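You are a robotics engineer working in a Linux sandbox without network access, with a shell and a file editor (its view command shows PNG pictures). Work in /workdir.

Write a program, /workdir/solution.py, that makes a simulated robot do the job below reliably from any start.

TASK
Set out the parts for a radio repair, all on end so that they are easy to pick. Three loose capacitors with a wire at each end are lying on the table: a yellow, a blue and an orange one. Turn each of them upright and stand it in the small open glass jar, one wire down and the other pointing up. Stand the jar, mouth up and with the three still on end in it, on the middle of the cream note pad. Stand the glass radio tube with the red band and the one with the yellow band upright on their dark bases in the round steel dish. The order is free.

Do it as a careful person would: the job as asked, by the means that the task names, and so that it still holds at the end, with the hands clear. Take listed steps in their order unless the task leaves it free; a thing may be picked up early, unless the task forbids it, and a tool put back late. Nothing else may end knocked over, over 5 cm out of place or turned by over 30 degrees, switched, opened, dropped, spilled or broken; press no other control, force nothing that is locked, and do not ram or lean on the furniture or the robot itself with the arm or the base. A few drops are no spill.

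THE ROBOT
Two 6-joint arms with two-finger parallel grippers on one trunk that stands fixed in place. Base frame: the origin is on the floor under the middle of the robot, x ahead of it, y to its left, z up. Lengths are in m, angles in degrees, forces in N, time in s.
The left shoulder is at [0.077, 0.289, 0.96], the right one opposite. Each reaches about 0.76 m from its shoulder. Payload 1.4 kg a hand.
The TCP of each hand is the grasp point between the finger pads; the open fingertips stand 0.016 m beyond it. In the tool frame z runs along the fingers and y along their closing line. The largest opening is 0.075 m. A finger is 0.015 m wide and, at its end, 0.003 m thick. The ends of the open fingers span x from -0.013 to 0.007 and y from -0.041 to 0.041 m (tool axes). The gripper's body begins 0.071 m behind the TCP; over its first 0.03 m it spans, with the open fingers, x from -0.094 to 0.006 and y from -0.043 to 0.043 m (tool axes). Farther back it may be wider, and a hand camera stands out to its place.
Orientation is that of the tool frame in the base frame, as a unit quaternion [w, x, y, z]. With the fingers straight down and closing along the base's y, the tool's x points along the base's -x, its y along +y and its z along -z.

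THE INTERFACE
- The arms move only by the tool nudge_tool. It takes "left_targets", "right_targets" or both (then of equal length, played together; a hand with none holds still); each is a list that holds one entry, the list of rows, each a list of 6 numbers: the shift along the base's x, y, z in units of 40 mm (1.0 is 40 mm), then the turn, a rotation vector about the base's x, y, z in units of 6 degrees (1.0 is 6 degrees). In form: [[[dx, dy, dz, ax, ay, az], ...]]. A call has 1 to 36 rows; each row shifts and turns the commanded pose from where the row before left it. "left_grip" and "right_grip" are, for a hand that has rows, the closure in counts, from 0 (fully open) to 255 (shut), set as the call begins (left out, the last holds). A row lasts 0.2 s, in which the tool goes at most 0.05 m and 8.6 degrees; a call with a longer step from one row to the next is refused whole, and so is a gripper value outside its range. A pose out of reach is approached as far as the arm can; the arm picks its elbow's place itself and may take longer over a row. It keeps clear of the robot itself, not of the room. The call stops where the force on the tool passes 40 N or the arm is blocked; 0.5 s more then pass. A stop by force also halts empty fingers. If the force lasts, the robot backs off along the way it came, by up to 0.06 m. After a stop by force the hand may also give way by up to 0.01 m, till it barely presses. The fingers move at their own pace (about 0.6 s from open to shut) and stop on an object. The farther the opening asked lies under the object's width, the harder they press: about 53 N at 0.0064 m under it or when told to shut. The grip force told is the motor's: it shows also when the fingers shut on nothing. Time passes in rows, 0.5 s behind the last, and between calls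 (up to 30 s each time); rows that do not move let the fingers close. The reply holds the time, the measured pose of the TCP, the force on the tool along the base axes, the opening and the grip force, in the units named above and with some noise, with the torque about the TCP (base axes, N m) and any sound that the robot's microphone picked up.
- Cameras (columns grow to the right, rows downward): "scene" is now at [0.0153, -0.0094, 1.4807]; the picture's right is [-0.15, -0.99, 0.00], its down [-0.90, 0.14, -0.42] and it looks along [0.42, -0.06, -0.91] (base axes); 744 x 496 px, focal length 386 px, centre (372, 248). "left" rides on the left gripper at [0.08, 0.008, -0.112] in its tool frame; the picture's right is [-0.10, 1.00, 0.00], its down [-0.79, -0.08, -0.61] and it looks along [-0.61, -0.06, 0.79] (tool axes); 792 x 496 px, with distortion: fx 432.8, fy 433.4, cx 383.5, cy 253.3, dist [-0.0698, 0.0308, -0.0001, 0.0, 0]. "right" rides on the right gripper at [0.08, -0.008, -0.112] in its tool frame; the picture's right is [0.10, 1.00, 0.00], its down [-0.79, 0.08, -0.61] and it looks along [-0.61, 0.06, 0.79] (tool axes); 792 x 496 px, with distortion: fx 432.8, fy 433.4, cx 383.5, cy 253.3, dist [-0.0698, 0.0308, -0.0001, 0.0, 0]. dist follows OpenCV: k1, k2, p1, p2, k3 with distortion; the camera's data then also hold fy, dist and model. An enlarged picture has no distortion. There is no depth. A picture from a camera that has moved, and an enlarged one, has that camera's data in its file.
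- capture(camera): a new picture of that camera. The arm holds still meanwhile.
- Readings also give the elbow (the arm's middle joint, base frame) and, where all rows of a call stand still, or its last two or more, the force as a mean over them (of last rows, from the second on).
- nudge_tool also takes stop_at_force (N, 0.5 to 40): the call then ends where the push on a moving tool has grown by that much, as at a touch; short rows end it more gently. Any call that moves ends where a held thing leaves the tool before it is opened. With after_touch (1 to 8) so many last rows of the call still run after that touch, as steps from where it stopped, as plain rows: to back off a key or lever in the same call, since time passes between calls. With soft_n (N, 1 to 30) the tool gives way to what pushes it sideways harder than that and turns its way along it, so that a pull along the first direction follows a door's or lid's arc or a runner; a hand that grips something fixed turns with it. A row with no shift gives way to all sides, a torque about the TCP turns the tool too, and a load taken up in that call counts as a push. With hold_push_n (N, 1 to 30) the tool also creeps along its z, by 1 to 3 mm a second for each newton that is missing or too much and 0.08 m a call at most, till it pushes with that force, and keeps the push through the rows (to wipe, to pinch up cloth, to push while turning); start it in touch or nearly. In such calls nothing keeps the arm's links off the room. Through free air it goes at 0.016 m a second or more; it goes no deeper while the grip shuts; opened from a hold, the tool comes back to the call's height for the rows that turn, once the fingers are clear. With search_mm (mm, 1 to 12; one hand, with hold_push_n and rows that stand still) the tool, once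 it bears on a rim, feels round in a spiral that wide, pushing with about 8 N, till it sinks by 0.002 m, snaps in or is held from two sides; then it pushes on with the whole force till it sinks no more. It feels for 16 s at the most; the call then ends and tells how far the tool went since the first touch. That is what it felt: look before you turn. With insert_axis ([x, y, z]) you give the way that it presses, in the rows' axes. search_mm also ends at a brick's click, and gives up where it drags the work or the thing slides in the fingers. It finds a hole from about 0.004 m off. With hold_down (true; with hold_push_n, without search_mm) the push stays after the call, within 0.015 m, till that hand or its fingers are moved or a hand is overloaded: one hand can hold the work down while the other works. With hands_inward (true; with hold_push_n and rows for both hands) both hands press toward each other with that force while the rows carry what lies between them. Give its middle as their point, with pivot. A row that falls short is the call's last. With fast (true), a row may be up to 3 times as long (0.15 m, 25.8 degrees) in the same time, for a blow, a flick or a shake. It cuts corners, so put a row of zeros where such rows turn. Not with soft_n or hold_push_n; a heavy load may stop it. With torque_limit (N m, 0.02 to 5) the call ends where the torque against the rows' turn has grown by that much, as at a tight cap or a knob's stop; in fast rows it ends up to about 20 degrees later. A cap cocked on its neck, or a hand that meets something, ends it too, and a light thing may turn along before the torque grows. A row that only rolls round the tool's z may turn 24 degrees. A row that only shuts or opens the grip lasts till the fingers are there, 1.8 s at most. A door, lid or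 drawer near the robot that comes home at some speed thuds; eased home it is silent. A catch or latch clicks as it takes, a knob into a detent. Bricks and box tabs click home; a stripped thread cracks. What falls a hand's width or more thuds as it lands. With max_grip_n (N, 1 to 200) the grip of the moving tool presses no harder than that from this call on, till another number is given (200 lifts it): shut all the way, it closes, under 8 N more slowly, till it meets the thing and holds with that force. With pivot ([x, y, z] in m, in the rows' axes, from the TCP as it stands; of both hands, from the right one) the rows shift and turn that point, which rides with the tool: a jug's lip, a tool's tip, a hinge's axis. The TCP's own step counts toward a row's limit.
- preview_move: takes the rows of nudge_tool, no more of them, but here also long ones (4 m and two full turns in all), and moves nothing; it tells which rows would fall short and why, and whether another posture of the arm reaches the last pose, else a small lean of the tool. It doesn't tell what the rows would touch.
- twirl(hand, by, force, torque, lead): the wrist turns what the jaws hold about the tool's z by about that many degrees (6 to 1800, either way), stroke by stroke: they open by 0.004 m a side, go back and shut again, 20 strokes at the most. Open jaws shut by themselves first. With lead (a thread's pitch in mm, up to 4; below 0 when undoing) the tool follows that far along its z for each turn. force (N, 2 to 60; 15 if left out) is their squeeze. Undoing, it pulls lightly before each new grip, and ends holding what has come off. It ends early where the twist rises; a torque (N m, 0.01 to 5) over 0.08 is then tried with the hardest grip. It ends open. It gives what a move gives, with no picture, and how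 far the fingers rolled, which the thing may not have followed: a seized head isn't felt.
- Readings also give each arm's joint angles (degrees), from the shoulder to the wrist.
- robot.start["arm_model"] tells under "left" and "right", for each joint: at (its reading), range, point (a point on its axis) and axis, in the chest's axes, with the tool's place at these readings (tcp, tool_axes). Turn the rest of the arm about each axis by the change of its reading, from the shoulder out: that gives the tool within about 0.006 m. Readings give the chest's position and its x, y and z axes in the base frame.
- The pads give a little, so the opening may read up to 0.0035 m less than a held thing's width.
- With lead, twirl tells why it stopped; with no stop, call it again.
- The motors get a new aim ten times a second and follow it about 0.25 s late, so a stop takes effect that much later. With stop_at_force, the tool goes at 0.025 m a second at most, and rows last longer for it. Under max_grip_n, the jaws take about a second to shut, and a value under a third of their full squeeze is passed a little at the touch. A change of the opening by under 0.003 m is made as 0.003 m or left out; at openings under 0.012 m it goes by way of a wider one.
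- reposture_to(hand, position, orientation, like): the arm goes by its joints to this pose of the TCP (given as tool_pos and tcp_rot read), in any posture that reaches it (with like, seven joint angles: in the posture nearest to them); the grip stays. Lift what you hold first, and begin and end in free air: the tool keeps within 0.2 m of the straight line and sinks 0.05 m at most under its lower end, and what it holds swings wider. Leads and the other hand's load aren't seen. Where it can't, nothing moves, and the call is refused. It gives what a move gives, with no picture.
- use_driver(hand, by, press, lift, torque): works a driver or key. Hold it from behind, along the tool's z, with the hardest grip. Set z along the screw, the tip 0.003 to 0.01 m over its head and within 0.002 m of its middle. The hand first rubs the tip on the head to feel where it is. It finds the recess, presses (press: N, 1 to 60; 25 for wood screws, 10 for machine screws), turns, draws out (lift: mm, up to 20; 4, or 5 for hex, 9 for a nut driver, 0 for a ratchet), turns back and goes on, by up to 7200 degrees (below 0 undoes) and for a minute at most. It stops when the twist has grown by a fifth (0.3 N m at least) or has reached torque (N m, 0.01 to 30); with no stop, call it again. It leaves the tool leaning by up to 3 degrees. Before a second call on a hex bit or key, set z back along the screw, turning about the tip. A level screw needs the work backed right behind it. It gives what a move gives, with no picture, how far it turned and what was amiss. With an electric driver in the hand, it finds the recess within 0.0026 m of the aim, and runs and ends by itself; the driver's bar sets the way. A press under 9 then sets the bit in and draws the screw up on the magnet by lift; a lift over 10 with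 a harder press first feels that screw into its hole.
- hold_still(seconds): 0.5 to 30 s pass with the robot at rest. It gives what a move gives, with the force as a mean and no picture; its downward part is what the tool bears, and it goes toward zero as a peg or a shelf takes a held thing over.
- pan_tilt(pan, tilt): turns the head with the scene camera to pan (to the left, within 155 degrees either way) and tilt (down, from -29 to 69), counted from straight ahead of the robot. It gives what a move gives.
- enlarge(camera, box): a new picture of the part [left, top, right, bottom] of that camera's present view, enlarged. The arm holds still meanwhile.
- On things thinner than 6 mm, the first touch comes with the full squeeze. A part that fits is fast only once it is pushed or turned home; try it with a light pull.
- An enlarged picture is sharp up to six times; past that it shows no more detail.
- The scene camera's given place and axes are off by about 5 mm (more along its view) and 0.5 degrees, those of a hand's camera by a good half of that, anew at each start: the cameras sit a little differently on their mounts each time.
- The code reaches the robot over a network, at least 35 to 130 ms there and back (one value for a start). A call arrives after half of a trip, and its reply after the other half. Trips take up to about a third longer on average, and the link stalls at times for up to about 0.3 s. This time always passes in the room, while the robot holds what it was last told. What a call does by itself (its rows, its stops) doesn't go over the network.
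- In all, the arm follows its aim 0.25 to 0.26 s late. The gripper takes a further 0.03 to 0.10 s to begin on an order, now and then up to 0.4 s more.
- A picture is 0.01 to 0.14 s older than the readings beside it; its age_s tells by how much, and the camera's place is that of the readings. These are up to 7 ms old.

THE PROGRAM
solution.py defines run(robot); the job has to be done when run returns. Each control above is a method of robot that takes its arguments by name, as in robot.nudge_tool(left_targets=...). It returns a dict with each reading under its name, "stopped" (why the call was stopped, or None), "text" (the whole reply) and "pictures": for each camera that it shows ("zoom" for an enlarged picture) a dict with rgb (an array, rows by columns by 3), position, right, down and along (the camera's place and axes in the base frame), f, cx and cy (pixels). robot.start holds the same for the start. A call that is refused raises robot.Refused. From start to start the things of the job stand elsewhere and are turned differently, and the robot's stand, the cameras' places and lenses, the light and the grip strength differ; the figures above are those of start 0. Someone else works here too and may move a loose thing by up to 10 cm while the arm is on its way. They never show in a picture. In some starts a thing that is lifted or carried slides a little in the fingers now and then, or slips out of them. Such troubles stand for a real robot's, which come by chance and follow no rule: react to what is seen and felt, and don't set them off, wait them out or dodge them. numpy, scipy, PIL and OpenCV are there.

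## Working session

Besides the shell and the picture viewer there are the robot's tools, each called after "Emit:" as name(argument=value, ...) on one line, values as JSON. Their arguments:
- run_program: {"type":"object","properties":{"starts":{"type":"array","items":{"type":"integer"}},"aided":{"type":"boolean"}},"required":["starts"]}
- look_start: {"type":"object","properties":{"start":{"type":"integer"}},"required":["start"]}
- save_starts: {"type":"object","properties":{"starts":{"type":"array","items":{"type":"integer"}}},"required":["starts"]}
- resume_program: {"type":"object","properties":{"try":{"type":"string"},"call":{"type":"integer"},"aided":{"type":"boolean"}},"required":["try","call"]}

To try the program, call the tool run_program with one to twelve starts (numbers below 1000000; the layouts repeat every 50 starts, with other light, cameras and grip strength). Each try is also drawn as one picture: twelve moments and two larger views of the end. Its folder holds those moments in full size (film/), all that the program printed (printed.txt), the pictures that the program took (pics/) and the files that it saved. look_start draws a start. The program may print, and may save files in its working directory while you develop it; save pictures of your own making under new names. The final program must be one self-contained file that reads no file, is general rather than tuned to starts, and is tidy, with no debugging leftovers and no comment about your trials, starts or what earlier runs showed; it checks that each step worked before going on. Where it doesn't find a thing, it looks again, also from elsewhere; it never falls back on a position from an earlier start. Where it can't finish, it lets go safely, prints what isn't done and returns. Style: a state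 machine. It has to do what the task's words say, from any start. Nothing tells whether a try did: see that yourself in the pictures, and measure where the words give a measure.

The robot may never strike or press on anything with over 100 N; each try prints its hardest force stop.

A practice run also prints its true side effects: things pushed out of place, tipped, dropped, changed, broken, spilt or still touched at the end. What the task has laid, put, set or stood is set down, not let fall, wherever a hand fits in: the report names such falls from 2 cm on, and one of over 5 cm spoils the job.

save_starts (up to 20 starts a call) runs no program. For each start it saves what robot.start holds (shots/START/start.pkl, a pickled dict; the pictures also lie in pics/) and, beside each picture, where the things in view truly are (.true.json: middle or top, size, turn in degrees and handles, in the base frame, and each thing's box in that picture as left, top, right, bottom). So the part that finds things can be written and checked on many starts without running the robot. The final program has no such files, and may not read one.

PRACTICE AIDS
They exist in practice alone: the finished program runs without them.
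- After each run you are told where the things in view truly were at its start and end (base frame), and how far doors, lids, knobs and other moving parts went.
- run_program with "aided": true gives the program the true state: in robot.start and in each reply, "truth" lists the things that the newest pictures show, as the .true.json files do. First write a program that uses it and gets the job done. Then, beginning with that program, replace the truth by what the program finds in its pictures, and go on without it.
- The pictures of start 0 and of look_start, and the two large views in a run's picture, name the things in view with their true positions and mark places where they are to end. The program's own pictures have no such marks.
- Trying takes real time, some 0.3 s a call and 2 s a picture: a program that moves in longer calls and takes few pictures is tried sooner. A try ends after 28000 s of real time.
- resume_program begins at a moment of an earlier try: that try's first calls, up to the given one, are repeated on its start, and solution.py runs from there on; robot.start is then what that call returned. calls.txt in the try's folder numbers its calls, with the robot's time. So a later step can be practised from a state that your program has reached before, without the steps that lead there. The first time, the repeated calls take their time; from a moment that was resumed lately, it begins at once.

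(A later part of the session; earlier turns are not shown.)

```bash
cd /workdir && cat src/g_bench.py && cat src/f_arm.py
```

```text
# ---------------------------------------------------------------- the bench as it is seen

class Bench:
    """Takes the pictures and keeps what is known of the things."""

    SURVEY_FOCAL = 900

    def __init__(self, robot):
        self.robot = robot
        start = robot.start
        chest = pose_from(start["chest position"], *start["chest axes"])
        self.chains = {side: Chain(start["arm_model"][side], chest) for side in SIDES}
        self.mounts = {side: tool_as_read(start, side).inverse() @ camera_of(start["pictures"][side])
                       for side in SIDES}
        self.things = things_of_the_job()
        self.capacitors, self.tubes = self.things[:3], self.things[4:6]
        self.jar, self.pad, self.dish = self.things[3], self.things[6], self.things[7]
        self.world = World(self.chains, self.mounts, self.things)
        self.samples = {side: [start["pictures"][side]] for side in SIDES}
        self.head_white = None
        self.clutter, self.room = np.zeros((0, 3)), None
        self.missed_in_jar = []

    # -- what is known

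    def pose(self, thing):
        return self.world.pose(thing)

    def on_bench(self):
        return [thing for thing in self.things if thing.frame is not None and not thing.holder]

    def cloud(self, thing):
        return self.pose(thing).apply(thing.surface)

    def stands(self, thing):
        return thing in self.on_bench() and abs(self.pose(thing).axis[2]) > 0.7

    def off_pad(self, place):
        """The shortest level way from the note pad to a place."""
        if self.pad.frame is None:
            return np.ones(3)
        pad = self.pose(self.pad)
        local = pad.inverse().apply(place) * [1, 1, 0]
        return pad.R @ (local - np.clip(local, -PAD_SIZE / 2, PAD_SIZE / 2))

    def floor(self, place):
        """The height over the bench of what a thing at this place rests on."""
        if self.dish.frame is not None and flat_distance(place, self.pose(self.dish).p) < DISH_RIM[1]:
            return DISH_FLOOR[0]
        return 0.0 if self.off_pad(place).any() else PAD_SIZE[2]

    def stood(self, thing, place):
        """The pose of a thing that stands at a place; it tilts if only its foot's side is on the pad."""
        away, foot = self.off_pad(place), thing.profile[0, 1]
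        if not 0 < np.linalg.norm(away) < foot:
            return standing(place, height=self.floor(place))
        slope = PAD_SIZE[2] / (np.linalg.norm(away) + foot)
        return Pose(standing(place, height=slope * foot).p, axes_along(UP + unit(away) * slope))

    def in_jar(self, thing):
        return (thing.kind == "capacitor" and self.stands(thing) and self.stands(self.jar)
                and flat_distance(self.pose(thing).p, self.pose(self.jar).p) < 25 * MM)

    def riders(self, thing):
        """What goes along when this thing is moved."""
        return [other for other in self.capacitors if thing is self.jar and self.in_jar(other)]

    def rest(self, thing, pose, doubt=5 * MM):
        """Notes that a thing stands or lies at about this pose."""
        if thing.kind == "capacitor" and abs(pose.axis[2]) > 0.7:
            height, tilt = 1.5 * MM, 6 * DEG
        elif thing.kind == "capacitor" or pose.axis[2] > 0.999:
            height, tilt = 0.25 * MM, 0.3 * DEG
        else:
            height, tilt = 0.5 * MM, 3 * DEG
        self.world.put(thing, pose, np.r_[doubt, doubt, height, tilt, tilt, 6 * DEG])

    def settled(self, thing, pose):
        """The pose that a thing comes to when it is let go just over a level floor."""
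        if abs(pose.axis[2]) > 0.7 and thing.kind != "capacitor":
            return self.stood(thing, pose.p)
        return lying(pose.p, heading_of(pose.axis), self.floor(pose.p) + thing.width / 2)

    # -- pictures

    def head_view(self):
        """The whole bench, from two enlargements of the head camera's picture."""
        scene = self.robot.start["pictures"]["scene"]
        height, width = np.array(scene["rgb"].shape[:2]) * scene["f"] / self.SURVEY_FOCAL
        tiles = [self.robot.enlarge(camera="scene", box=[left, scene["cy"] - height / 2, left + width,
                                                         scene["cy"] + height / 2])["pictures"]["zoom"]
                 for left in (scene["cx"] - width, scene["cx"])]
        if self.head_white is None:
            self.head_white = white_of(tiles)
        return Sighting(self.world, View(stitched(*tiles), self.head_white))

    def hand_view(self, arm, wanted=()):
        picture = self.robot.capture(camera=arm.side)["pictures"][arm.side]
        if len(self.samples[arm.side]) < 5:
            self.samples[arm.side].append(picture)
        view = View(picture, white_of(self.samples[arm.side]))
        q = arm.chain.inverse(view.camera @ self.mounts[arm.side].inverse())
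        view.side, view.width = arm.side, arm.width
        view.posture = Posture(arm.q if q is None else q, arm.posture.play)
        return Sighting(self.world, view, wanted)

    def look(self, arm, wanted=(), fingertips=False):
        """Corrects the estimate by a picture of the hand's camera; returns (found, missed)."""
        held = [thing for thing in self.things if thing.holder == arm.side]
        return self.hand_view(arm, wanted).match(self.on_bench() + held + [None] * fingertips)

    def look_into_jar(self, arm):
        """Finds anew how the capacitors lean in the jar, which shifts whenever one of them is touched."""
        for thing in self.riders(self.jar):
            self.rest(thing, self.pose(thing), 4 * MM)
        self.world.loosen(self.jar, np.r_[3 * MM, 3 * MM, 0, 0, 0, 0])
        sighting = self.hand_view(arm)
        _, missed = sighting.match(self.on_bench())
        for thing in self.riders(self.jar):
            pose = Survey(sighting).find_in_jar(thing, self.pose(self.jar)) if thing in missed else None
            if pose is not None:
                self.rest(thing, pose)
        _, self.missed_in_jar = sighting.match(self.on_bench())

    def find(self, survey, thing):
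        if thing.kind == "pad":
            return survey.find_pad(thing)
        if thing.kind == "dish":
            return survey.find_dish(thing)
        if thing.kind == "jar":
            return survey.find_jar(thing, self.stood, self.floor)
        if thing.kind == "tube":
            return survey.find_tube(thing, self.floor)
        if self.stands(self.jar):
            pose = survey.find_in_jar(thing, self.pose(self.jar))
            if pose is not None:
                return pose
        taken = [self.cloud(other) for other in self.tubes + [self.jar] if other in self.on_bench()]
        return survey.find_capacitor(thing, self.floor, taken)

    def lost(self):
        return [thing for thing in self.things if thing.frame is None]

    def search(self, sighting, things):
        """Forgets where these things were, and looks for them all over a view."""
        for thing in things:
            thing.frame = None
        for thing in reversed(self.things):
            if thing in things:
                sighting.refresh()
                pose = self.find(Survey(sighting), thing)
                if pose is not None:
                    self.rest(thing, pose)
        sighting.match(self.on_bench())

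    def survey(self, arms_away=True):
        """Looks the bench over with the head camera; returns the things that are not where they were.

        The capacitors in the jar may hide each other, so one is given up only if a hand missed it, too.
        """
        sighting = self.head_view()
        before = self.world.snapshot()
        _, missed = sighting.match(self.on_bench())
        self.world.restore(before)
        changed = self.lost() + missed + self.riders(self.jar) * (self.jar in missed)
        in_jar = {thing: self.pose(thing) for thing in self.riders(self.jar)
                  if self.jar not in missed and thing not in self.missed_in_jar}
        self.search(sighting, changed)
        for thing in set(in_jar) & set(self.lost()):
            self.rest(thing, in_jar[thing])
        if arms_away:
            self.clutter, self.room = Survey(sighting).clutter([self.cloud(thing) for thing in self.on_bench()])
        return changed


# ---------------------------------------------------------------- moving an arm

FAST, CAREFUL, GENTLE = 30 * MM, 12 * MM, 4 * MM  # the way of one row


def tool_as_read(reply, side):
    quaternion = np.roll(reply[f"{side}_tcp_rot"], -1)
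    return Pose(np.array(reply[f"{side}_tool_pos"]), Rotation.from_quat(quaternion).as_matrix())


class Arm:
    """Moves one arm. Each joint is led by its friction, so that it comes to rest where it should."""

    FRICTION = DEG * np.array([0.12, 0.6, 0.33, 0.13, 0.22, 0.2])
    STILL = [[0.0] * 6]

    def __init__(self, robot, side, chain, world):
        self.robot, self.side, self.chain, self.world = robot, side, chain, world
        self.slack = np.zeros(6)
        self._read(robot.start)

    def _read(self, reply):
        self.q = self.chain.inverse(tool_as_read(reply, self.side))
        if self.q is None:
            self.q = np.radians(reply[f"{self.side}_joint angles"])[self.chain.moving]
        self.width = reply[f"{self.side}_width"]

    @property
    def posture(self):
        return Posture(self.q, np.clip(self.slack / self.FRICTION, -1, 1))

    @property
    def pose(self):
        return self.world.tool(self.side, self.posture)

    def _nudge(self, rows, **options):
        try:
            reply = self.robot.nudge_tool(**{f"{self.side}_targets": [rows]}, **options)
        except self.robot.Refused as refusal:
            raise Setback(f"the {self.side} arm refused a move: {refusal}") from refusal
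        self._read(reply)
        if reply["stopped"]:
            self.slack = np.zeros(6)
            raise Setback(f"the {self.side} arm stopped: {reply['stopped']}")

    def _paced(self, path, step):
        """The path, resampled to rows that set off and end softly."""
        poses = [self.chain.forward(q)[0] for q in path]
        efforts = [max(np.linalg.norm(b.p - a.p), a.angle_to(b) * FAST / (5 * DEG))
                   for a, b in zip(poses, poses[1:])]
        marks = np.r_[0, np.cumsum(efforts) + 1e-9]
        count = int(marks[-1] / step) + 2
        speeds = np.minimum(np.minimum(np.arange(1, count + 1), np.arange(count, 0, -1)) / 2, 1)
        spots = np.r_[0, np.cumsum(speeds)] / speeds.sum() * marks[-1]
        return np.column_stack([np.interp(spots, marks, joint) for joint in path.T])

    def follow(self, path, step, pressing=False):
        """Goes through these joint angles; raises a Setback where it is stopped or falls short."""
        path = self._paced(np.vstack([self.q, path]), step)
        moving = np.ptp(path, axis=0) > 0.06 * DEG
        commands = [self.chain.forward(self.q + self.slack)[0]]
        for before, after in zip(path, path[1:]):
            self.slack = np.where(moving & (after != before), self.FRICTION * np.sign(after - before), self.slack)
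            commands.append(self.chain.forward(after + self.slack)[0])
        rows = [np.r_[(b.p - a.p) / (40 * MM), turn_vector(b.R @ a.R.T) / (6 * DEG)].tolist()
                for a, b in zip(commands, commands[1:])] + 2 * self.STILL
        for first in range(0, len(rows), 36):
            self._nudge(rows[first:first + 36])
        self.slack += path[-1] - self.q
        if not pressing:
            self._learn_offset()
        if np.linalg.norm(self.chain.forward(path[-1])[0].p - self.chain.forward(self.q)[0].p) > 25 * MM:
            raise Setback(f"the {self.side} arm fell short of its aim")

    def _learn_offset(self):
        """In free air, what a joint lags beyond its friction is an offset that later commands keep."""
        self.slack = np.clip(self.slack, -self.FRICTION, self.FRICTION)

    def line_to(self, pose, step, pressing=False):
        play = self.posture.play
        path = [self.world.joints_for(self.side, spot, play) for spot in self.pose.line_to(pose)]
        if any(q is None for q in path):
            raise Setback(f"the {self.side} arm cannot reach that far")
        self.follow(path, step, pressing)

    def settle_at(self, pose, step=CAREFUL, within=2 * MM):
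        """Goes straight to a pose and takes out what is left of the error."""
        for _ in range(3):
            if np.linalg.norm(self.pose.p - pose.p) < within and self.pose.angle_to(pose) < 2 * DEG:
                return
            self.line_to(pose, step)

    def feel_to(self, pose, within):
        """A short move on which something may be in the way; returns whether the hand got there."""
        way = unit(pose.p - self.pose.p)
        for beyond in (0.0, 2 * MM):
            self.line_to(pose.shifted(way * beyond), CAREFUL / 2, pressing=True)
            short = (pose.p - self.pose.p) @ way
            if short < within - MM:
                break
        if short < 3 * MM:
            self._learn_offset()
        return short < within

    def touch_down(self, pose, reach=16 * MM):
        """Lowers the hand to a pose, and on past it, until it is held up; it then presses lightly."""
        for depth in np.arange(4 * MM, reach, 3 * MM):
            self.line_to(pose.shifted(-UP * depth), GENTLE, pressing=True)
            if self.pose.p[2] - (pose.p[2] - depth) > 2.5 * MM:
                return
        raise Setback(f"the {self.side} hand felt nothing under it")

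    def open_to(self, width):
        closure = int(np.clip(round(255 * (1 - width / OPEN)), 0, 255))
        self._nudge(5 * self.STILL, **{f"{self.side}_grip": closure})

    def grip(self, force):
        self._nudge(9 * self.STILL, max_grip_n=force, **{f"{self.side}_grip": 255})
```

```bash
cd /workdir && cat dev/hooks.py && sed -n 1,80p runs/029_start69/log.txt | cut -c1-200
```

```text
# debug wrapper: logs states, looks and errors against the truth (aided runs)
import os,traceback
class Spy:
    def __init__(s,r): s.r=r; s.start=r.start; s.Refused=r.Refused; s.T={}; s.n=0; s.t=0; s.fresh=set(); s.note(r.start); s.log=[]; s.tm={}
    def note(s,rep):
        if rep.get('truth'):
            s.T.update({t['name']:t for t in rep['truth']}); s.fresh={t['name'] for t in rep['truth']}
        s.t=rep.get('t',s.t)
    def __getattr__(s,name):
        f=getattr(s.r,name)
        def g(**k):
            s.n+=1; t0=time.time(); rep=f(**k); s.tm[name]=s.tm.get(name,0)+time.time()-t0; s.note(rep)
            if rep.get('stopped'): print('   STOP call',s.n,rep['stopped'][:80],rep['left_width'],rep['right_width'])
            for line in rep.get('text','').split('\n'):
                if 'sound' in line.lower() or 'heard' in line.lower(): print('   call',s.n,line[:200])
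            s.last=rep
            s.log.append((s.n,name,{a:b for a,b in k.items()},{a:b for a,b in rep.items() if a not in('pictures','text')}))
            return rep
        return g
CENTRE={'tube with the red band':.042,'tube with the yellow band':.047,'jar':.026,'note pad':.002,'dish':.021}
def short(t): return 'fing' if t is None else {'capacitor':'c','tube':'t'}.get(t.kind,'')+(t.colour[0].upper() if t.kind in('capacitor','tube') else t.kind)
def err_of(job,th,sg=None):
    spy=job.robot
    if th is None or th.frame is None or TN[th.name] not in spy.fresh: return ''
    t=spy.T[TN[th.name]]; p=job.world.pose(th)
    if th.holder: p=(sg.tool if sg is not None and sg.view.side else job.arms[th.holder].pose)@p
    e=(p.apply(UP*CENTRE.get(th.name,0))-t['centre'])*1e3
    return '(%.1f %.1f %.1f'%tuple(e)+(' tilt %.0f/%s'%(np.degrees(np.arccos(abs(p.axis[2]))),t.get('tilt')) if th.holder or job.bench.in_jar(th) else '')+')'
_print=print
def print(*a,**k):
    with open('log.txt','a') as f: _print(*a,file=f)
    if str(a[0]).startswith(('Setback','END','Not','   STOP')): _print(*a)
def report(spy):
    T=spy.T; c=lambda n: np.array(T[TN[n]]['centre'])*1e3
    try:
        o='END jar-pad %s'%(c('jar')-c('note pad'))+' caps '+' '.join('%s/%s'%(c(k+' capacitor')-c('jar')+[0,0,26],T[TN[k+' capacitor']]['tilt']) for k in('orange','blue','yellow'))
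        o+=' tubes '+' '.join('%s/%s'%(c('tube with the %s band'%k)-c('dish'),T[TN['tube with the %s band'%k]]['tilt']) for k in('red','yellow')); print(o.replace('.',''))
    except KeyError: pass
def run(robot):
    spy=Spy(robot); kinds=open('/workdir/dev/mode.txt').read().split(); again=None
    if kinds and kinds[0].startswith('runs/'):
        run_=kinds.pop(0); again=pickle.load(open(sorted(glob.glob('/workdir/'+run_+'/st/*.pkl'))[-1],'rb')); spy.start=again['start']
        for c,p in spy.start['pictures'].items(): p['rgb']=cv2.imread('/workdir/%s/pics/000_%s.png'%(run_,c))[...,::-1].copy()
    job=Job(spy)
    if again:
        rep=spy.hold_still(seconds=.5); w=job.world; w.x,w.P,w.last_q=again['x'].copy(),again['P'].copy(),again['last']
        for a in job.arms.values(): a._read(rep)
        for t,(fr,h) in zip(job.bench.things,again['things']): t.frame,t.holder=fr,h
        job.calibrated=True; v=View(again['pic'],again['white']); v.side,v.width,v.posture=again['side'],again['width'],Posture(again['q'],again['play'])
        job.bench.hand_view=lambda arm: Sighting(w,v); job.bench.look_into_jar(None); del job.bench.hand_view
    os.makedirs('ov',exist_ok=True); t0=time.time(); views=[]
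    om=Sighting.match
    def match(sg,things):
        f,m=om(sg,things)
        cv2.imwrite('ov/%03d_%s.jpg'%(spy.n,sg.view.side or 'head'),draw(sg,things or job.bench.things))
        if sg.view.side:
            focus=[job.thing]+([job.placing.base] if job.placing and job.placing.base else []) if job.thing else []
            print('   %d look %s found %s%s%s %s'%(spy.n,sg.view.side[0],','.join(short(t) for t in f),' MISSED '+','.join(short(t) for t in m) if m else '',' surprise %.0f'%sg.surprise if sg.surprise>15 else '',' '.join(short(t)+err_of(job,t,sg) for t in focus)))
        return f,m
    Sighting.match=match
    osv=Bench.survey
    def survey(b,*a,**k):
        ch=osv(b,*a,**k); print('   %d survey changed %s lost %s'%(spy.n,[short(t) for t in ch],[short(t) for t in b.things if t.frame is None]),' '.join(short(t)+err_of(job,t) for t in ch if t.frame is not None),'heights',*['%s %.1f/%.1f'%(short(t),(b.pose(t).p-b.pose(b.jar).p)[2]*1e3,(spy.T[TN[t.name]]['centre'][2]-spy.T[TN['jar']]['centre'][2]+.026)*1e3) for t in b.riders(b.jar) if spy.T]); return ch
    Bench.survey=survey
    ofl=Arm.feel_to
    def feel(a,pose,*k):
        r=ofl(a,pose,*k); print('     feel',spy.n,(a.pose.p-pose.p)*1e3); return r
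    Arm.feel_to=feel
    otd=Arm.touch_down
    def touch(a,pose,**k):
        otd(a,pose,**k); print('     touch',spy.n,(a.pose.p-pose.p)*1e3)
    Arm.touch_down=touch
    ohv=Bench.hand_view
    def hv(b,arm,wanted=()):
        sg=ohv(b,arm,wanted)
        if sys._getframe(1).f_code.co_name=='look_into_jar':
            v=sg.view; os.makedirs('st',exist_ok=True)
            pickle.dump(dict(x=b.world.x,P=b.world.P,last=b.world.last_q,things=[(t.frame,t.holder) for t in b.things],pic=spy.last['pictures'][arm.side],white=white_of(b.samples[arm.side]),side=v.side,width=v.width,q=v.posture.q,play=v.posture.play,T=spy.T,start={k:(x if k!='pictures' else {c:{a:y for a,y in p.items() if a!='rgb'} for c,p in x.items()}) for k,x in spy.start.items()}),open('st/%03d.pkl'%spy.n,'wb'))
        return sg
    Bench.hand_view=hv
    opp=job.plan_placing
    def pp():
        opp(); P=job.placing; print('     plan',P.base and P.base.name,'h%.0f az%.0f rise%.0f s%.1f'%(heading_of(P.tool.axis)/DEG,heading_of(P.way)/DEG,P.rise*1e3,P.score))
    job.plan_placing=pp
    job.MOST_SETBACKS=12
    rng=np.random.default_rng(int(abs(sum(spy.start['left_joint angles']))*1000))
    if 'last' in kinds:
        kinds.remove('last'); ound=job.undone
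        job.undone=lambda: sorted(ound(),key=lambda t:t.kind=='jar')
    victims=[rng.choice([t for t in job.bench.things if t.kind==k]) for k in kinds]
    otr=job.travel
    def travel(arm,goal,step=FAST,high=False):
        th=job.thing
        if th in victims and th.holder and sys._getframe(1).f_code.co_name=='carry':
            victims.remove(th); path=job.planner.path(arm,goal,high); part=rng.uniform(.15,.8)
            arm.follow(path[:max(1,int(part*len(path)))],step)
            if th.kind=='jar':
                held=job.bench.pose(th); cl=job.planner.cloud()
                for _ in range(3000):
                    at=np.r_[rng.uniform(.38,.6),rng.uniform(-.1,.45),TABLE]
                    if flat_distance(cl,at).min()<.07 or job.bench.room[tuple(cell_of(at))]<.07: continue
                    R=turn(level(rng.uniform(0,6.28))*rng.uniform(54,62)*DEG)@turn(UP*rng.uniform(0,6.28)); J=Pose(at,R); J=J.shifted(UP*(TABLE+.003-lowest(J,th.surface))); P=J@held.inverse()
                    if job.planner.room(arm.side,P,P.shifted(UP*.03))>.05 and lowest(P,hand_corners(OPEN))>TABLE+.01 and hand_clearance(P,OPEN,cl)>.01: break
                otr(arm,P.shifted(UP*.03),step); arm.line_to(P,CAREFUL)
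            elif th.kind!='capacitor':
                for _ in range(60):
                    tw=turn(level(rng.uniform(0,6.28))*rng.uniform(*((50,65) if th.kind=='jar' else (25,35)))*DEG); P=Pose(arm.pose.p+UP*.008,tw@arm.pose.R)
                    if job.planner.room(arm.side,P)>.05 and lowest(P,hand_corners(OPEN))>TABLE+.018 and hand_clearance(P,OPEN,job.planner.cloud())>.005: break
                with suppress(Setback): arm.line_to(P,step)
            print('Not a fault: test lets go of',th.name,'at',(arm.pose@job.bench.pose(th)).p*1e3,'call',spy.n)
            arm.open_to(min(OPEN,th.width+.022)); raise Setback('test drop')
        return otr(arm,goal,step,high)
    job.travel=travel
    for name in STATES:
        def wrapd(fn,name=name):
            def g(*a):
                if name not in('survey','choose','grip'): print('%d t=%.0f %s'%(spy.n,spy.t,name),*(([short(job.thing),job.grasp.side,'direct' if job.direct else 'DETOUR','h%.0f t%.0f l%.0f'%(job.grasp.heading/DEG,job.grasp.tilt/DEG,job.grasp.lean/DEG)] if name=='approach' else ['w %.1f'%(job.arm.width*1e3)] if name=='carry' else [])))
                try: return fn(*a)
                except Setback: raise
                except Exception: print('Not caught before:',traceback.format_exc()[-900:]); raise
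            return g
        if hasattr(job,name): setattr(job,name,wrapd(getattr(job,name)))
    try: job.run()
    except Exception: traceback.print_exc(file=sys.stdout)
    report(spy)
    print('END calls',spy.n,'t',spy.t,'real %.0f'%(time.time()-t0),{k:round(v) for k,v in spy.tm.items()})
    pickle.dump(spy.log,open('calls.pkl','wb'))
STATES=['prepare','survey','calibrate','choose','approach','take','carry','set_down','insert','release','recover','finish','search','withdraw','look_anew','put_back','ease_past_rim']
STATES+=['grip']
0 t=0 prepare
   5 survey changed ['cB', 'cO', 'cY', 'jar', 'tR', 'tY', 'pad', 'dish'] lost [] cB(-12.6 -4.9 -0.0) cO(-13.2 -5.4 -0.0) cY(-13.1 -6.0 0.0) jar(-14.3 -5.3 -0.0) tR(-14.6 -5.5 0.0) tY(-13.8 -5.3 0.0) p
5 t=7 calibrate
   7 look l found cB,cO,cY,jar,pad,fing 
   9 look l found cB,cY,jar,tR,pad,fing 
   11 look l found cB,cY,fing 
   13 look l found cB,cO,cY 
   15 look l found cB,cO,cY,tY,dish 
   17 look l found cB,cO,jar 
   21 look r found cB,cO,jar,tR,tY,fing 
   23 look r found cB,cO,cY,jar,tR,tY,pad,fing 
   25 look r found cO,cY,jar,tY,fing 
   27 look r found cB,cO,tR,tY,pad 
   29 look r found cY,jar,tR,tY,dish 
   31 look r found cO,tR,tY 
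   34 survey changed [] lost []  heights
34 t=83 approach tR right direct h11 t30 l0
   37 look r found cY,jar,tR,tY tR(-12.0 -6.8 0.0)
   39 look r found cY,jar,tR,tY tR(-12.0 -6.8 0.1)
   41 look r found jar,tR,tY tR(-12.0 -6.7 0.1)
41 t=94 take
   43 look r found tR,tY tR(-12.1 -6.7 0.1)
   46 look r found tY,tR tR(-10.4 -7.0 -0.3 tilt 1/1)
46 t=104 carry w 29.9
     plan dish h-15 az0 rise45 s1.7
   48 look r found dish,tR tR(-12.5 -9.2 1.3 tilt 1/2) dish(-15.9 -6.8 0.1)
48 t=109 set_down
   51 look r found tR tR(-12.4 -8.6 -0.6 tilt 0/2) dish(-15.9 -6.8 0.1)
     touch 53 [ 2.7 -0.2  0.5]
53 t=116 release
   56 look r found tR tR(-11.1 -8.7 0.0) dish(-16.5 -6.9 0.1)
   59 survey changed [] lost []  heights
59 t=124 approach tY right direct h14 t30 l0
   62 look r found cB,cY,jar,tY tY(-12.3 -6.2 0.1) dish(-15.1 -6.5 0.1)
   64 look r found cB,cY,jar,tY tY(-12.3 -6.2 0.1) dish(-15.1 -6.5 0.1)
   66 look r found cY,jar,tY tY(-12.3 -6.1 0.1) dish(-15.1 -6.5 0.1)
66 t=136 take
   68 look r found cY,tY tY(-12.3 -6.1 0.1) dish(-15.1 -6.5 0.1)
   71 look r found cY,jar,tY tY(-10.7 -6.4 -1.1 tilt 1/0) dish(-15.1 -6.5 0.1)
71 t=145 carry w 29.9
     plan dish h15 az0 rise45 s1.3
   73 look r found cY,jar,dish,tY tY(-12.0 -7.1 -1.0 tilt 1/2) dish(-15.0 -6.6 0.1)
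73 t=150 set_down
   76 look r found cY,jar,dish,tY tY(-12.2 -6.8 -0.8 tilt 1/1) dish(-14.7 -6.9 0.1)
     touch 78 [ 1.7 -2.1  0.1]
78 t=157 release
   81 look r found cY,jar,tR,tY,dish tY(-11.4 -7.3 -0.0) dish(-14.7 -7.0 0.1)
   84 survey changed [] lost []  heights
84 t=165 approach jar left direct h-41 t40 l0
   87 look l found cO,cY,jar,tR,tY,dish jar(-11.1 -5.4 -0.8) dish(-14.4 -6.7 0.1)
   89 look l found cO,cY,jar,tR,tY jar(-11.0 -5.4 -0.8) dish(-14.4 -6.7 0.0)
   91 look l found jar,tR jar(-11.0 -5.3 -0.8) dish(-14.4 -6.7 0.0)
91 t=178 take
   94 look l found jar,tR jar(-10.9 -5.3 -0.9) dish(-14.4 -6.7 0.0)
   97 look l found tR,jar jar(-10.0 -4.9 -0.7 tilt 3/2) dish(-14.5 -6.7 0.0)
97 t=187 carry w 48.1
     plan note pad h-15 az0 rise20 s1.7
Not a fault: test lets go of jar at [439.8 374.4 783.8] call 101
Setback: test drop.
102 t=202 recover
103 t=206 look_anew
   106 survey changed [] lost []  heights
106 t=212 carry w 46.0
     plan note pad h-15 az0 rise20 s1.7
   108 look l found cY,pad MISSED jar jar(-41.0 3.9 -19.4 tilt 1/41) pad(-9.7 -2.4 0.1)
Setback: the jar is not seen where it should be.
108 t=217 recover
109 t=220 look_anew
   112 survey changed [] lost []  heights
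112 t=225 carry w 45.8
     plan note pad h-15 az0 rise20 s1.7
   114 look l found cY,pad MISSED jar jar(-41.3 4.0 -18.8 tilt 0/43) pad(-9.8 -2.4 0.2)
Setback: the jar is not seen where it should be.
114 t=231 recover
115 t=233 look_anew
   118 survey changed [] lost []  heights
118 t=238 carry w 45.8
     plan note pad h-15 az0 rise20 s1.7
   120 look l found cY,pad MISSED jar jar(-41.1 4.5 -19.2 tilt 1/43) pad(-9.8 -2.4 0.2)
Setback: the jar is not seen where it should be.
```

```bash
cd /workdir && cat src/a_geometry.py src/b_shapes.py src/c_views.py
```

```text
"""Sets out the parts for a radio repair.

Two radio tubes are stood in the steel dish, the glass jar is stood on the middle of the note
pad, and three capacitors are turned upright and stood in the jar.

The program is a state machine (see Job). The head camera surveys the bench, the hand cameras
refine what it found, and one Kalman filter (see World) estimates both the places of the things
and the errors of the arms and cameras. After each thing the bench is surveyed anew, and the
next step is chosen from what is seen there.
"""
import itertools
from contextlib import suppress
from dataclasses import dataclass, replace
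from functools import cached_property

import cv2
import numpy as np
from scipy.linalg import block_diag
from scipy.spatial import ConvexHull, cKDTree
from scipy.spatial.transform import Rotation

MM = 0.001
DEG = np.pi / 180
UP = np.array([0.0, 0.0, 1.0])
TABLE = 0.76
SIDES = {"left": 1, "right": -1}


class Setback(Exception):
    """A step did not work; the job goes on from a new look at the bench."""


# ---------------------------------------------------------------- geometry

def turn(vector):
    return cv2.Rodrigues(np.asarray(vector, float))[0]


def turn_vector(matrix):
    return Rotation.from_matrix(matrix).as_rotvec()


def unit(vector):
    return vector / (np.linalg.norm(vector, axis=-1, keepdims=True) + 1e-12)


def level(heading):
    """The level unit vector with this heading."""
    return np.array([np.cos(heading), np.sin(heading), 0.0])


def heading_of(vector):
    return np.arctan2(vector[1], vector[0])


def wrap(angle):
    return (angle + np.pi) % (2 * np.pi) - np.pi


def angle_between(a, b):
    return np.arccos(np.clip(unit(a) @ unit(b), -1, 1))


def flat_distance(a, b):
    return np.linalg.norm((a - b)[..., :2], axis=-1)


def axes_along(z, towards=(1.0, 0.3, 0.2)):
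    """Axes whose third one is z and whose first one faces `towards`."""
    z = unit(np.asarray(z, float))
    y = unit(np.cross(z, towards))
    return np.column_stack([np.cross(y, z), y, z])


def hand_axes(heading, tilt=0.0, lean=0.0):
    """Tool axes: fingers down, tilted to point along the heading, then leant to its left."""
    return turn(UP * heading) @ turn([lean, 0, 0]) @ turn([0, -tilt, 0]) @ np.diag([-1.0, 1.0, -1.0])


@dataclass(frozen=True)
class Pose:
    p: np.ndarray
    R: np.ndarray

    def __matmul__(self, other):
        return Pose(self.p + self.R @ other.p, self.R @ other.R)

    def inverse(self):
        return Pose(-self.R.T @ self.p, self.R.T)

    def apply(self, points):
        return np.asarray(points) @ self.R.T + self.p

    def shifted(self, shift):
        return Pose(self.p + shift, self.R)

    def angle_to(self, other):
        return np.linalg.norm(turn_vector(other.R @ self.R.T))

    def line_to(self, other, step=10 * MM, step_angle=3 * DEG):
        """Evenly spaced poses on the straight way to the other pose, this one left out."""
        way, twist = other.p - self.p, turn_vector(other.R @ self.R.T)
        count = int(max(np.linalg.norm(way) / step, np.linalg.norm(twist) / step_angle)) + 1
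        return [Pose(self.p + way * t, turn(twist * t) @ self.R) for t in np.arange(1, count + 1) / count]

    @property
    def axis(self):
        return self.R[:, 2]


def pose_from(position, *axes):
    return Pose(np.array(position, float), Rotation.from_matrix(np.column_stack(axes)).as_matrix())


class Convex:
    """A convex solid."""

    def __init__(self, points):
        self.points = points
        planes = np.unique(ConvexHull(points).equations.round(7), axis=0)
        self.normals, self.offsets = planes[:, :3], planes[:, 3]

    def distance(self, points):
        """A lower bound of the distance to each point; below zero inside."""
        return (points @ self.normals.T + self.offsets).max(axis=-1)

    def hides(self, eye, points, margin=0.0):
        """Whether the solid lies between the eye and each point."""
        start = self.normals @ eye + self.offsets - margin
        rate = (points - eye) @ self.normals.T + 1e-12
        crossing = -start / rate
        enter = np.where(rate < 0, crossing, 0.0).max(axis=1)
        leave = np.where(rate > 0, crossing, 1.0).min(axis=1)
        return np.maximum(enter, 0.0) < np.minimum(leave, 1.0)


def rings(profile, count=24):
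    """Points on a body of revolution about z, from its (height, radius) pairs."""
    angle = np.arange(count) * 2 * np.pi / count
    return np.vstack([np.column_stack([r * np.cos(angle), r * np.sin(angle), np.full(count, z)])
                      for z, r in profile])


def box(xs, ys, zs):
    return np.array(list(itertools.product(xs, ys, zs)), float)


# ---------------------------------------------------------------- the arms

class Chain:
    """Kinematics of an arm: base yaw, three pitch joints, wrist yaw and roll."""

    MARGIN = 4 * DEG
    LEAST_BEND = 17 * DEG
    HAND_BALLS = MM * np.array([(-8, 0, -17, 34), (-40, 0, -75, 59), (-61, 0, -187, 46), (83, 0, -122, 18)])
    BODY_BOXES = MM * np.array([(0, 168, 434, 865, 5), (300, 59, 0, 968, 75)])

    def __init__(self, model, chest):
        self.moving = [i for i, (low, high) in enumerate(model["range"]) if low < high]
        self.at = np.radians(model["at"])[self.moving]
        self.limits = np.radians(model["range"])[self.moving]
        self.points = chest.apply(np.array(model["point"])[self.moving])
        self.axes = unit(np.array(model["axis"])[self.moving] @ chest.R.T)
        self.tool = chest @ pose_from(model["tcp"], *model["tool_axes"])

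        base, shoulder, elbow, wrist, yaw_point, roll_point = self.points
        centre = roll_point + self.axes[5] * ((yaw_point - roll_point) @ self.axes[5])
        self.centre_in_tool = self.tool.inverse().apply(centre)
        self.shoulder = np.array([flat_distance(shoulder, base), shoulder[2]])
        self.links = [np.linalg.norm(b - a) for a, b in ((shoulder, elbow), (elbow, wrist), (wrist, centre))]
        self.signs = np.ones(6)
        self.zero = self._angles(self.tool)
        nudged = self._angles(self.forward(self.at + DEG)[0])
        self.signs = np.sign(wrap(nudged - self.zero))

    def forward(self, q):
        """The tool's pose, the joints' places and the Jacobian."""
        link, axes, points = Pose(np.zeros(3), np.eye(3)), [], []
        for point, axis, angle in zip(self.points, self.axes, q - self.at):
            axes.append(link.R @ axis)
            points.append(link.apply(point))
            rotation = turn(axis * angle)
            link = link @ Pose(point - rotation @ point, rotation)
        tool, axes, points = link @ self.tool, np.array(axes), np.array(points)
        return tool, points, np.vstack([np.cross(axes, tool.p - points).T, axes.T])

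    def _angles(self, pose):
        """The closed-form inverse, in angles that count from the stretched arm."""
        upper, fore, hand = self.links
        centre = pose.apply(self.centre_in_tool) - self.points[0] * [1, 1, 0]
        heading = heading_of(centre)
        x, _, z = (turn(-UP * heading) @ pose.R).T
        pitch = np.arctan2(z[0], -z[2])
        out = np.hypot(centre[0], centre[1]) - hand * np.sin(pitch) - self.shoulder[0]
        up = centre[2] + hand * np.cos(pitch) - self.shoulder[1]
        cosine = (out ** 2 + up ** 2 - upper ** 2 - fore ** 2) / (2 * upper * fore)
        if abs(cosine) > np.cos(self.LEAST_BEND / 2):
            return None
        bend = np.arccos(cosine)
        rise = np.arctan2(up, out) + np.arctan2(fore * np.sin(bend), upper + fore * np.cos(bend))
        normal = np.array([-np.cos(pitch), 0, -np.sin(pitch)])
        roll = np.arctan2(np.cross(normal, x) @ z, normal @ x)
        return np.array([heading, rise, bend, pitch - rise + bend, np.arcsin(z[1]), roll])

    def inverse(self, pose):
        """The joint angles for a pose, limits aside, or None where it is too far."""
        angles = self._angles(pose)
        return None if angles is None else self.at + self.signs * wrap(angles - self.zero)

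    def body_gap(self, q):
        """How far the hand is from the robot's stand and from the arms' bases."""
        x, y, z = self.forward(q)[0].apply(self.HAND_BALLS[:, :3]).T
        gaps = []
        for middle, front, half_width, top, skin in self.BODY_BOXES:
            outside = np.maximum([x - front, abs(abs(y) - middle) - half_width, z - top], 0)
            gaps.append(np.linalg.norm(outside, axis=0) - skin - self.HAND_BALLS[:, 3])
        return np.min(gaps)

    def room(self, q):
        """How far, as an angle, a posture is from a limit, the stretched elbow or the robot's body."""
        bend = self.zero[2] + self.signs[2] * (q[2] - self.at[2])
        to_limits = np.minimum(q - self.limits[:, 0], self.limits[:, 1] - q).min()
        room = min(to_limits - self.MARGIN, bend - self.LEAST_BEND)
        return room if room < -self.MARGIN else min(room, self.body_gap(q) * DEG / (2 * MM))


# ---------------------------------------------------------------- shapes

# The gripper in the tool frame; the points of a finger count from its inner face.
OPEN = 75 * MM
FINGER = MM * np.array([
    (6.5, 0, 16), (-6.5, 0, 16), (6.5, 3.5, 16), (-6.5, 3.5, 16), (-66, 0, -44), (-94, 0, -60),
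    (-94, 24, -62), (6.5, 0, -65), (6.5, 24, -62)])
FINGERTIP = MM * np.array([
    (6, 0.8, 16), (-5, 0.8, 16.3), (6, 3, 15.2), (-27.6, 0.8, -8), (6, 7.6, -10)])
FINGER_SOLID = Convex(FINGER)
HAND_SOLIDS = [
    Convex(MM * box((-94, 6), (-55, 55), (-95, -63))),
    Convex(MM * box((-94, -12), (-32, 32), (-145, -95))),
    Convex(MM * box((-105, 15), (-55, 55), (-215, -135))),
    Convex(MM * np.vstack([box((68, 98), (-23, 23), (-137, -107)), box((-15,), (-20, 20), (-137, -112))])),
]
HAND_BODY = np.vstack([solid.points for solid in HAND_SOLIDS])


def on_finger(points, side, width):
    """Takes points of one finger's frame to the tool frame."""
    return (points + [0, width / 2, 0]) * [1, side, 1]


def from_finger(points, side, width):
    return points * [1, side, 1] - [0, width / 2, 0]


@dataclass(frozen=True, eq=False)
class Feature:
    """What a picture shows of a thing: the outline of a convex part, a thin line or a rim."""
    style: str
    colour: str
    contrast: float
    points: np.ndarray
    width: float = 0.0
    doubt: float = 0.3 * MM
    behind: tuple = ()
    telling: bool = True


@dataclass(eq=False)
class Thing:
    """One of the things of the job. Its z axis is its axis of symmetry.

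    `frame` holds its axes, or None while it is not found; `holder` is the hand that has it.
    """
    name: str
    kind: str
    colour: str
    features: list
    profile: np.ndarray
    frame: np.ndarray = None
    holder: str = None

    @property
    def width(self):
        return 2 * self.profile[:, 1].max()

    @cached_property
    def sections(self):
        """The profile's (height, radius) pairs, a few millimetres apart."""
        steps = np.r_[0, np.cumsum(np.linalg.norm(np.diff(self.profile, axis=0), axis=1))]
        spots = np.union1d(steps, np.arange(0, steps[-1], 3 * MM + self.width / 20))
        return np.column_stack([np.interp(spots, steps, column) for column in self.profile.T])

    @cached_property
    def surface(self):
        if self.kind == "pad":
            return box(np.linspace(-0.5, 0.5, 16), np.linspace(-0.5, 0.5, 12), (1,)) * PAD_SIZE
        return np.vstack([rings([(z, r)], 1 + int(r / (0.8 * MM))) for z, r in self.sections])

    @cached_property
    def body(self):
        return Convex(rings(self.profile[self.profile[:, 1] > 0], 12))

    def hides(self, eye, points):
        """Whether it lies between the eye and each point, both given in its frame."""
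        if self.kind in ("jar", "pad"):
            return np.zeros(len(points), bool)
        hidden = self.body.hides(eye, points)
        if self.kind == "dish" and eye[2] > DISH_RIM[0]:
            at_rim = eye + (points - eye) * (eye[2] - DISH_RIM[0]) / np.maximum(eye[2] - points[:, 2:], MM)
            hidden &= np.maximum(flat_distance(at_rim, 0), flat_distance(points, 0)) > DISH_RIM[1]
        return hidden

    def distance(self, points):
        """How far each point, given in the thing's frame, is from it; below zero inside."""
        along = np.abs(points[:, 2:] - self.sections[:, 0])
        across = np.hypot(points[:, :1], points[:, 1:2]) - self.sections[:, 1]
        return np.where(along < 2 * MM, across, np.hypot(along, np.maximum(across, 0))).min(axis=1)


def circle(height, radius):
    points = rings([(height, radius)], 48)
    return np.vstack([points, points[:1]])


WIRE_END = 46.5 * MM
JAR_HEIGHT, JAR_NECK, JAR_FLOOR = 52 * MM, 18 * MM, 4 * MM
JAR_RING = (41 * MM, 21.5 * MM)
PAD_SIZE = MM * np.array([127, 90, 4])
BAND_HEIGHT = 32 * MM
DISH_RIM = (41 * MM, 73 * MM)
DISH_FLOOR = (14 * MM, 63 * MM)


def capacitor(colour, half_profile):
    half = MM * np.array(half_profile, float)
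    body = np.vstack([half[::-1] * [-1, 1], half])
    wires = [Feature("line", "grey", 0.12, np.outer([half[-1, 0] + 4 * MM, WIRE_END - MM], end * UP),
                     width=MM, doubt=0.2 * MM, behind=(Convex(rings(body, 12)),), telling=False)
             for end in (-1, 1)]
    profile = np.vstack([(-WIRE_END, 0), (body[0, 0], 0), body, (body[-1, 0], 0), (WIRE_END, 0)])
    return Thing(f"{colour} capacitor", "capacitor", colour,
                 [Feature("outline", colour, 0.35, rings(body))] + wires, profile)


def tube(colour, height):
    base = MM * np.array([(0, 13.2), (18, 13.2), (19, 15.2), (24.5, 15.2)])
    band = MM * np.array([(26.5, 16), (37.5, 16.2)])
    bulb = MM * np.array([(38.5, 16.5), (52, 16), (height - 26, 11), (height - 15, 11), (height - 8, 4)])
    cap = MM * np.array([(height - 7.5, 3.65), (height, 3.65)])

    def solid(*parts):
        return Convex(rings(np.vstack(parts), 12))

    features = [
        Feature("outline", "dark", 0.25, rings(base), doubt=0.5 * MM, behind=(solid(band, bulb),)),
        Feature("outline", colour, 0.3, rings(band), doubt=MM, behind=(solid(bulb), solid(base))),
        Feature("outline", "yellow", 0.35, rings(cap), behind=(solid(bulb),)),
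    ]
    return Thing(f"tube with the {colour} band", "tube", colour, features, np.vstack([base, band, bulb, cap]))


def things_of_the_job():
    jar_profile = MM * np.array([(0, 22), (4, 24.5), (32, 24.5), (42, 23), (44, 20.5), (52, 20.5)])
    edge_on = Convex(rings(np.array(JAR_RING) + MM * np.array([(-0.6, -2.5), (0.6, -2.5)])))
    jar_ring = Feature("line", "olive", 0.04, circle(*JAR_RING), width=3.5 * MM, behind=(edge_on,))
    pad_edge = Feature("outline", "cream", 0.05, box((-0.5, 0.5), (-0.5, 0.5), (0, 1)) * PAD_SIZE)
    dish_profile = MM * np.array([(14, 63), (42, 71), (42, 75), (0, 67)])
    dish_rim = Feature("rim", "grey", 0.15, circle(*DISH_RIM), doubt=1.5 * MM)
    return [
        capacitor("blue", [(14, 6), (15, 5)]),
        capacitor("orange", [(10, 7), (13.5, 6.1), (16, 3.6), (17, 1)]),
        capacitor("yellow", [(11.5, 5), (13, 4), (13.5, 2.5)]),
        Thing("jar", "jar", "olive", [jar_ring], jar_profile),
        tube("red", 85),
        tube("yellow", 95),
        Thing("note pad", "pad", "cream", [pad_edge], np.array([(0, 0), (PAD_SIZE[2], 0)])),
        Thing("dish", "dish", "grey", [dish_rim], dish_profile),
    ]


# ---------------------------------------------------------------- pictures

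HUES = {"blue": (215, 30), "orange": (21, 15), "red": (5, 15), "yellow": (48, 19)}


@dataclass
class Marks:
    """Points along a feature, with their pixels and the normals of the feature there."""
    feature: Feature
    points: np.ndarray
    pixels: np.ndarray
    normals: np.ndarray
    scale: float
    share: float


def share_of(traced):
    """How much of a thing's telling features is in sight; each counts up to 1."""
    return sum(marks.share for marks in traced if marks.feature.telling)


def camera_of(picture):
    return pose_from(picture["position"], picture["right"], picture["down"], picture["along"])


class View:
    """A picture, balanced so that the bench is white, and its camera as the robot tells it."""

    def __init__(self, picture, white):
        self.camera = camera_of(picture)
        self.focal = np.array([picture["f"], picture.get("fy") or picture["f"]])
        self.centre = np.array([picture["cx"], picture["cy"]]) - 0.5
        self.radial = np.zeros(2) if picture.get("dist") is None else np.array(picture["dist"][:2])
        rgb = cv2.GaussianBlur(picture["rgb"].astype(np.float32), (0, 0), 0.7)
        self.rgb = np.minimum(rgb / white, 255 / white.max()).astype(np.float32)
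        self.rgb /= np.percentile(self.rgb[::4, ::4, 1], 80)
        self.size = np.array(rgb.shape[1::-1])
        self.fields = {}
        self.side = self.posture = self.width = None

    def field(self, colour):
        """How much of a colour each pixel has."""
        if colour not in self.fields:
            red, green, blue = cv2.split(self.rgb)
            if colour in HUES:
                hue, saturation, value = cv2.split(cv2.cvtColor(self.rgb, cv2.COLOR_RGB2HSV))
                off = ((hue - HUES[colour][0] + 180) % 360 - 180) / HUES[colour][1]
                amount = np.exp(-off ** 4) * saturation * value / (value + 0.15)
            elif colour == "olive":
                amount = np.minimum(green - blue, 0.25 * (green - blue) + 3 * (green - red))
                amount = np.clip(cv2.GaussianBlur(amount, (0, 0), 0.8), -0.02, 0.2)
            elif colour == "cream":
                amount = np.clip((red + green - 2 * blue) / (red + green + 0.3), -0.02, 0.11)
            elif colour == "dark":
                amount = 1 - np.minimum(red / 2 + green / 2, 0.7)
            else:
                amount = green
            self.fields[colour] = amount.astype(np.float32)
        return self.fields[colour]

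    def project(self, local):
        """The pixels of points given in the camera's frame; far off for those not ahead."""
        ahead = local[..., 2:] > np.maximum(0.02, 0.6 * np.hypot(local[..., :1], local[..., 1:2]))
        flat = np.where(ahead, local[..., :2] / np.maximum(local[..., 2:], 0.02), 3.0)
        square = (flat ** 2).sum(axis=-1, keepdims=True)
        return self.centre + self.focal * flat * (1 + square * (self.radial[0] + square * self.radial[1]))

    def contains(self, pixels, border=3):
        return ((pixels > border) & (pixels < self.size - 1 - border)).all(axis=-1)

    def sample(self, colour, pixels):
        return cv2.remap(self.field(colour), pixels.astype(np.float32), None, cv2.INTER_LINEAR,
                         borderMode=cv2.BORDER_REPLICATE)

    def trace(self, feature, pose, hidden):
        """The visible marks of a feature whose thing has this pose in the camera's frame."""
        local = pose.apply(feature.points)
        corners = self.project(local)
        order = np.arange(len(corners))
        if feature.style == "outline":
            if corners.max() > 1.5 * self.size[0]:
                return None
            order = cv2.convexHull(corners.astype(np.float32), returnPoints=False).ravel()
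            order = np.append(order, order[0])
        sides = np.diff(corners[order], axis=0)
        lengths = np.r_[0, np.cumsum(np.linalg.norm(sides, axis=1))]
        count = int(np.clip(lengths[-1] / 5, 6, 48))
        if feature.style != "outline":
            lengths = order
        spots = (np.arange(count) + 0.5) / count * lengths[-1]
        points = np.column_stack([np.interp(spots, lengths, column) for column in feature.points[order].T])
        normals = unit(sides[np.maximum(np.searchsorted(lengths, spots) - 1, 0)][:, ::-1] * [1, -1])
        pixels = self.project(pose.apply(points))
        seen = self.contains(pixels) & ~hidden(points)
        for solid in feature.behind:
            seen &= ~solid.hides(pose.inverse().p, points)
        if seen.sum() < 3:
            return None
        return Marks(feature, points[seen], pixels[seen], normals[seen],
                     self.focal[0] / local[:, 2].mean(), seen.mean())

    def response(self, marks, shifts, slack):
        """How well the picture fits each mark at each shift; 1 is a clear fit."""
        feature = marks.feature
        at = marks.pixels[:, None] + shifts
        across = marks.normals[:, None] * (slack + 0.6 * feature.width * marks.scale)
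        inner, outer = self.sample(feature.colour, at - across), self.sample(feature.colour, at + across)
        if feature.style == "outline":
            fit = inner - outer
        elif feature.style == "rim":
            fit = np.abs(inner - outer)
        else:
            core = marks.normals[:, None] * 0.25 * feature.width * marks.scale
            fit = (self.sample(feature.colour, at - core) + self.sample(feature.colour, at + core)
                   - inner - outer) / 2
            if feature.colour == "grey":
                fit = np.abs(fit)
            fit = fit - np.abs(inner - outer) / 4
        return fit / feature.contrast * self.contains(at)

    def offsets(self, marks, shift, reach):
        """How far along its normal each mark truly lies, and whether it was found."""
        steps = np.arange(-reach, reach + 0.1, 0.25)
        fit = self.response(marks, shift + steps[:, None] * marks.normals[:, None], 1.3)
        best = (fit * (1 - 0.4 * (steps / reach) ** 2)).argmax(axis=1)
        rows = np.arange(len(best))
        peak = fit[rows, best]
        top = np.maximum(fit - 0.7 * peak[:, None], 0) * (np.abs(steps - steps[best, None]) < 3)
        found = (peak > 0.5) & (best > 0) & (best < len(steps) - 1)
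        return top @ steps / (top.sum(axis=1) + 1e-9) + marks.normals @ shift, found


def stitched(left, right):
    """One picture from two enlargements that lie side by side, at the exposure of the darker."""
    ratio = np.median(left["rgb"][:, -3:].mean(axis=(1, 2)) / (right["rgb"][:, :3].mean(axis=(1, 2)) + 1e-3))
    parts = [left["rgb"] * min(1.0, 1 / ratio), right["rgb"] * min(1.0, ratio)]
    return {**left, "rgb": np.hstack(parts)}


def white_of(pictures):
    """A camera's colour cast, from the bright and plain pixels of its pictures."""
    pixels = np.vstack([cv2.blur(picture["rgb"], (3, 3))[::4, ::4].reshape(-1, 3) for picture in pictures])
    pixels = pixels[pixels.max(axis=1) < 248].astype(float)
    bright = pixels[pixels[:, 1] >= np.percentile(pixels[:, 1], 75)]
    casts = bright / bright[:, 1:2]
    near = np.abs(casts - np.median(casts, axis=0)).max(axis=1) < 0.03
    return casts[near].mean(axis=0)
```

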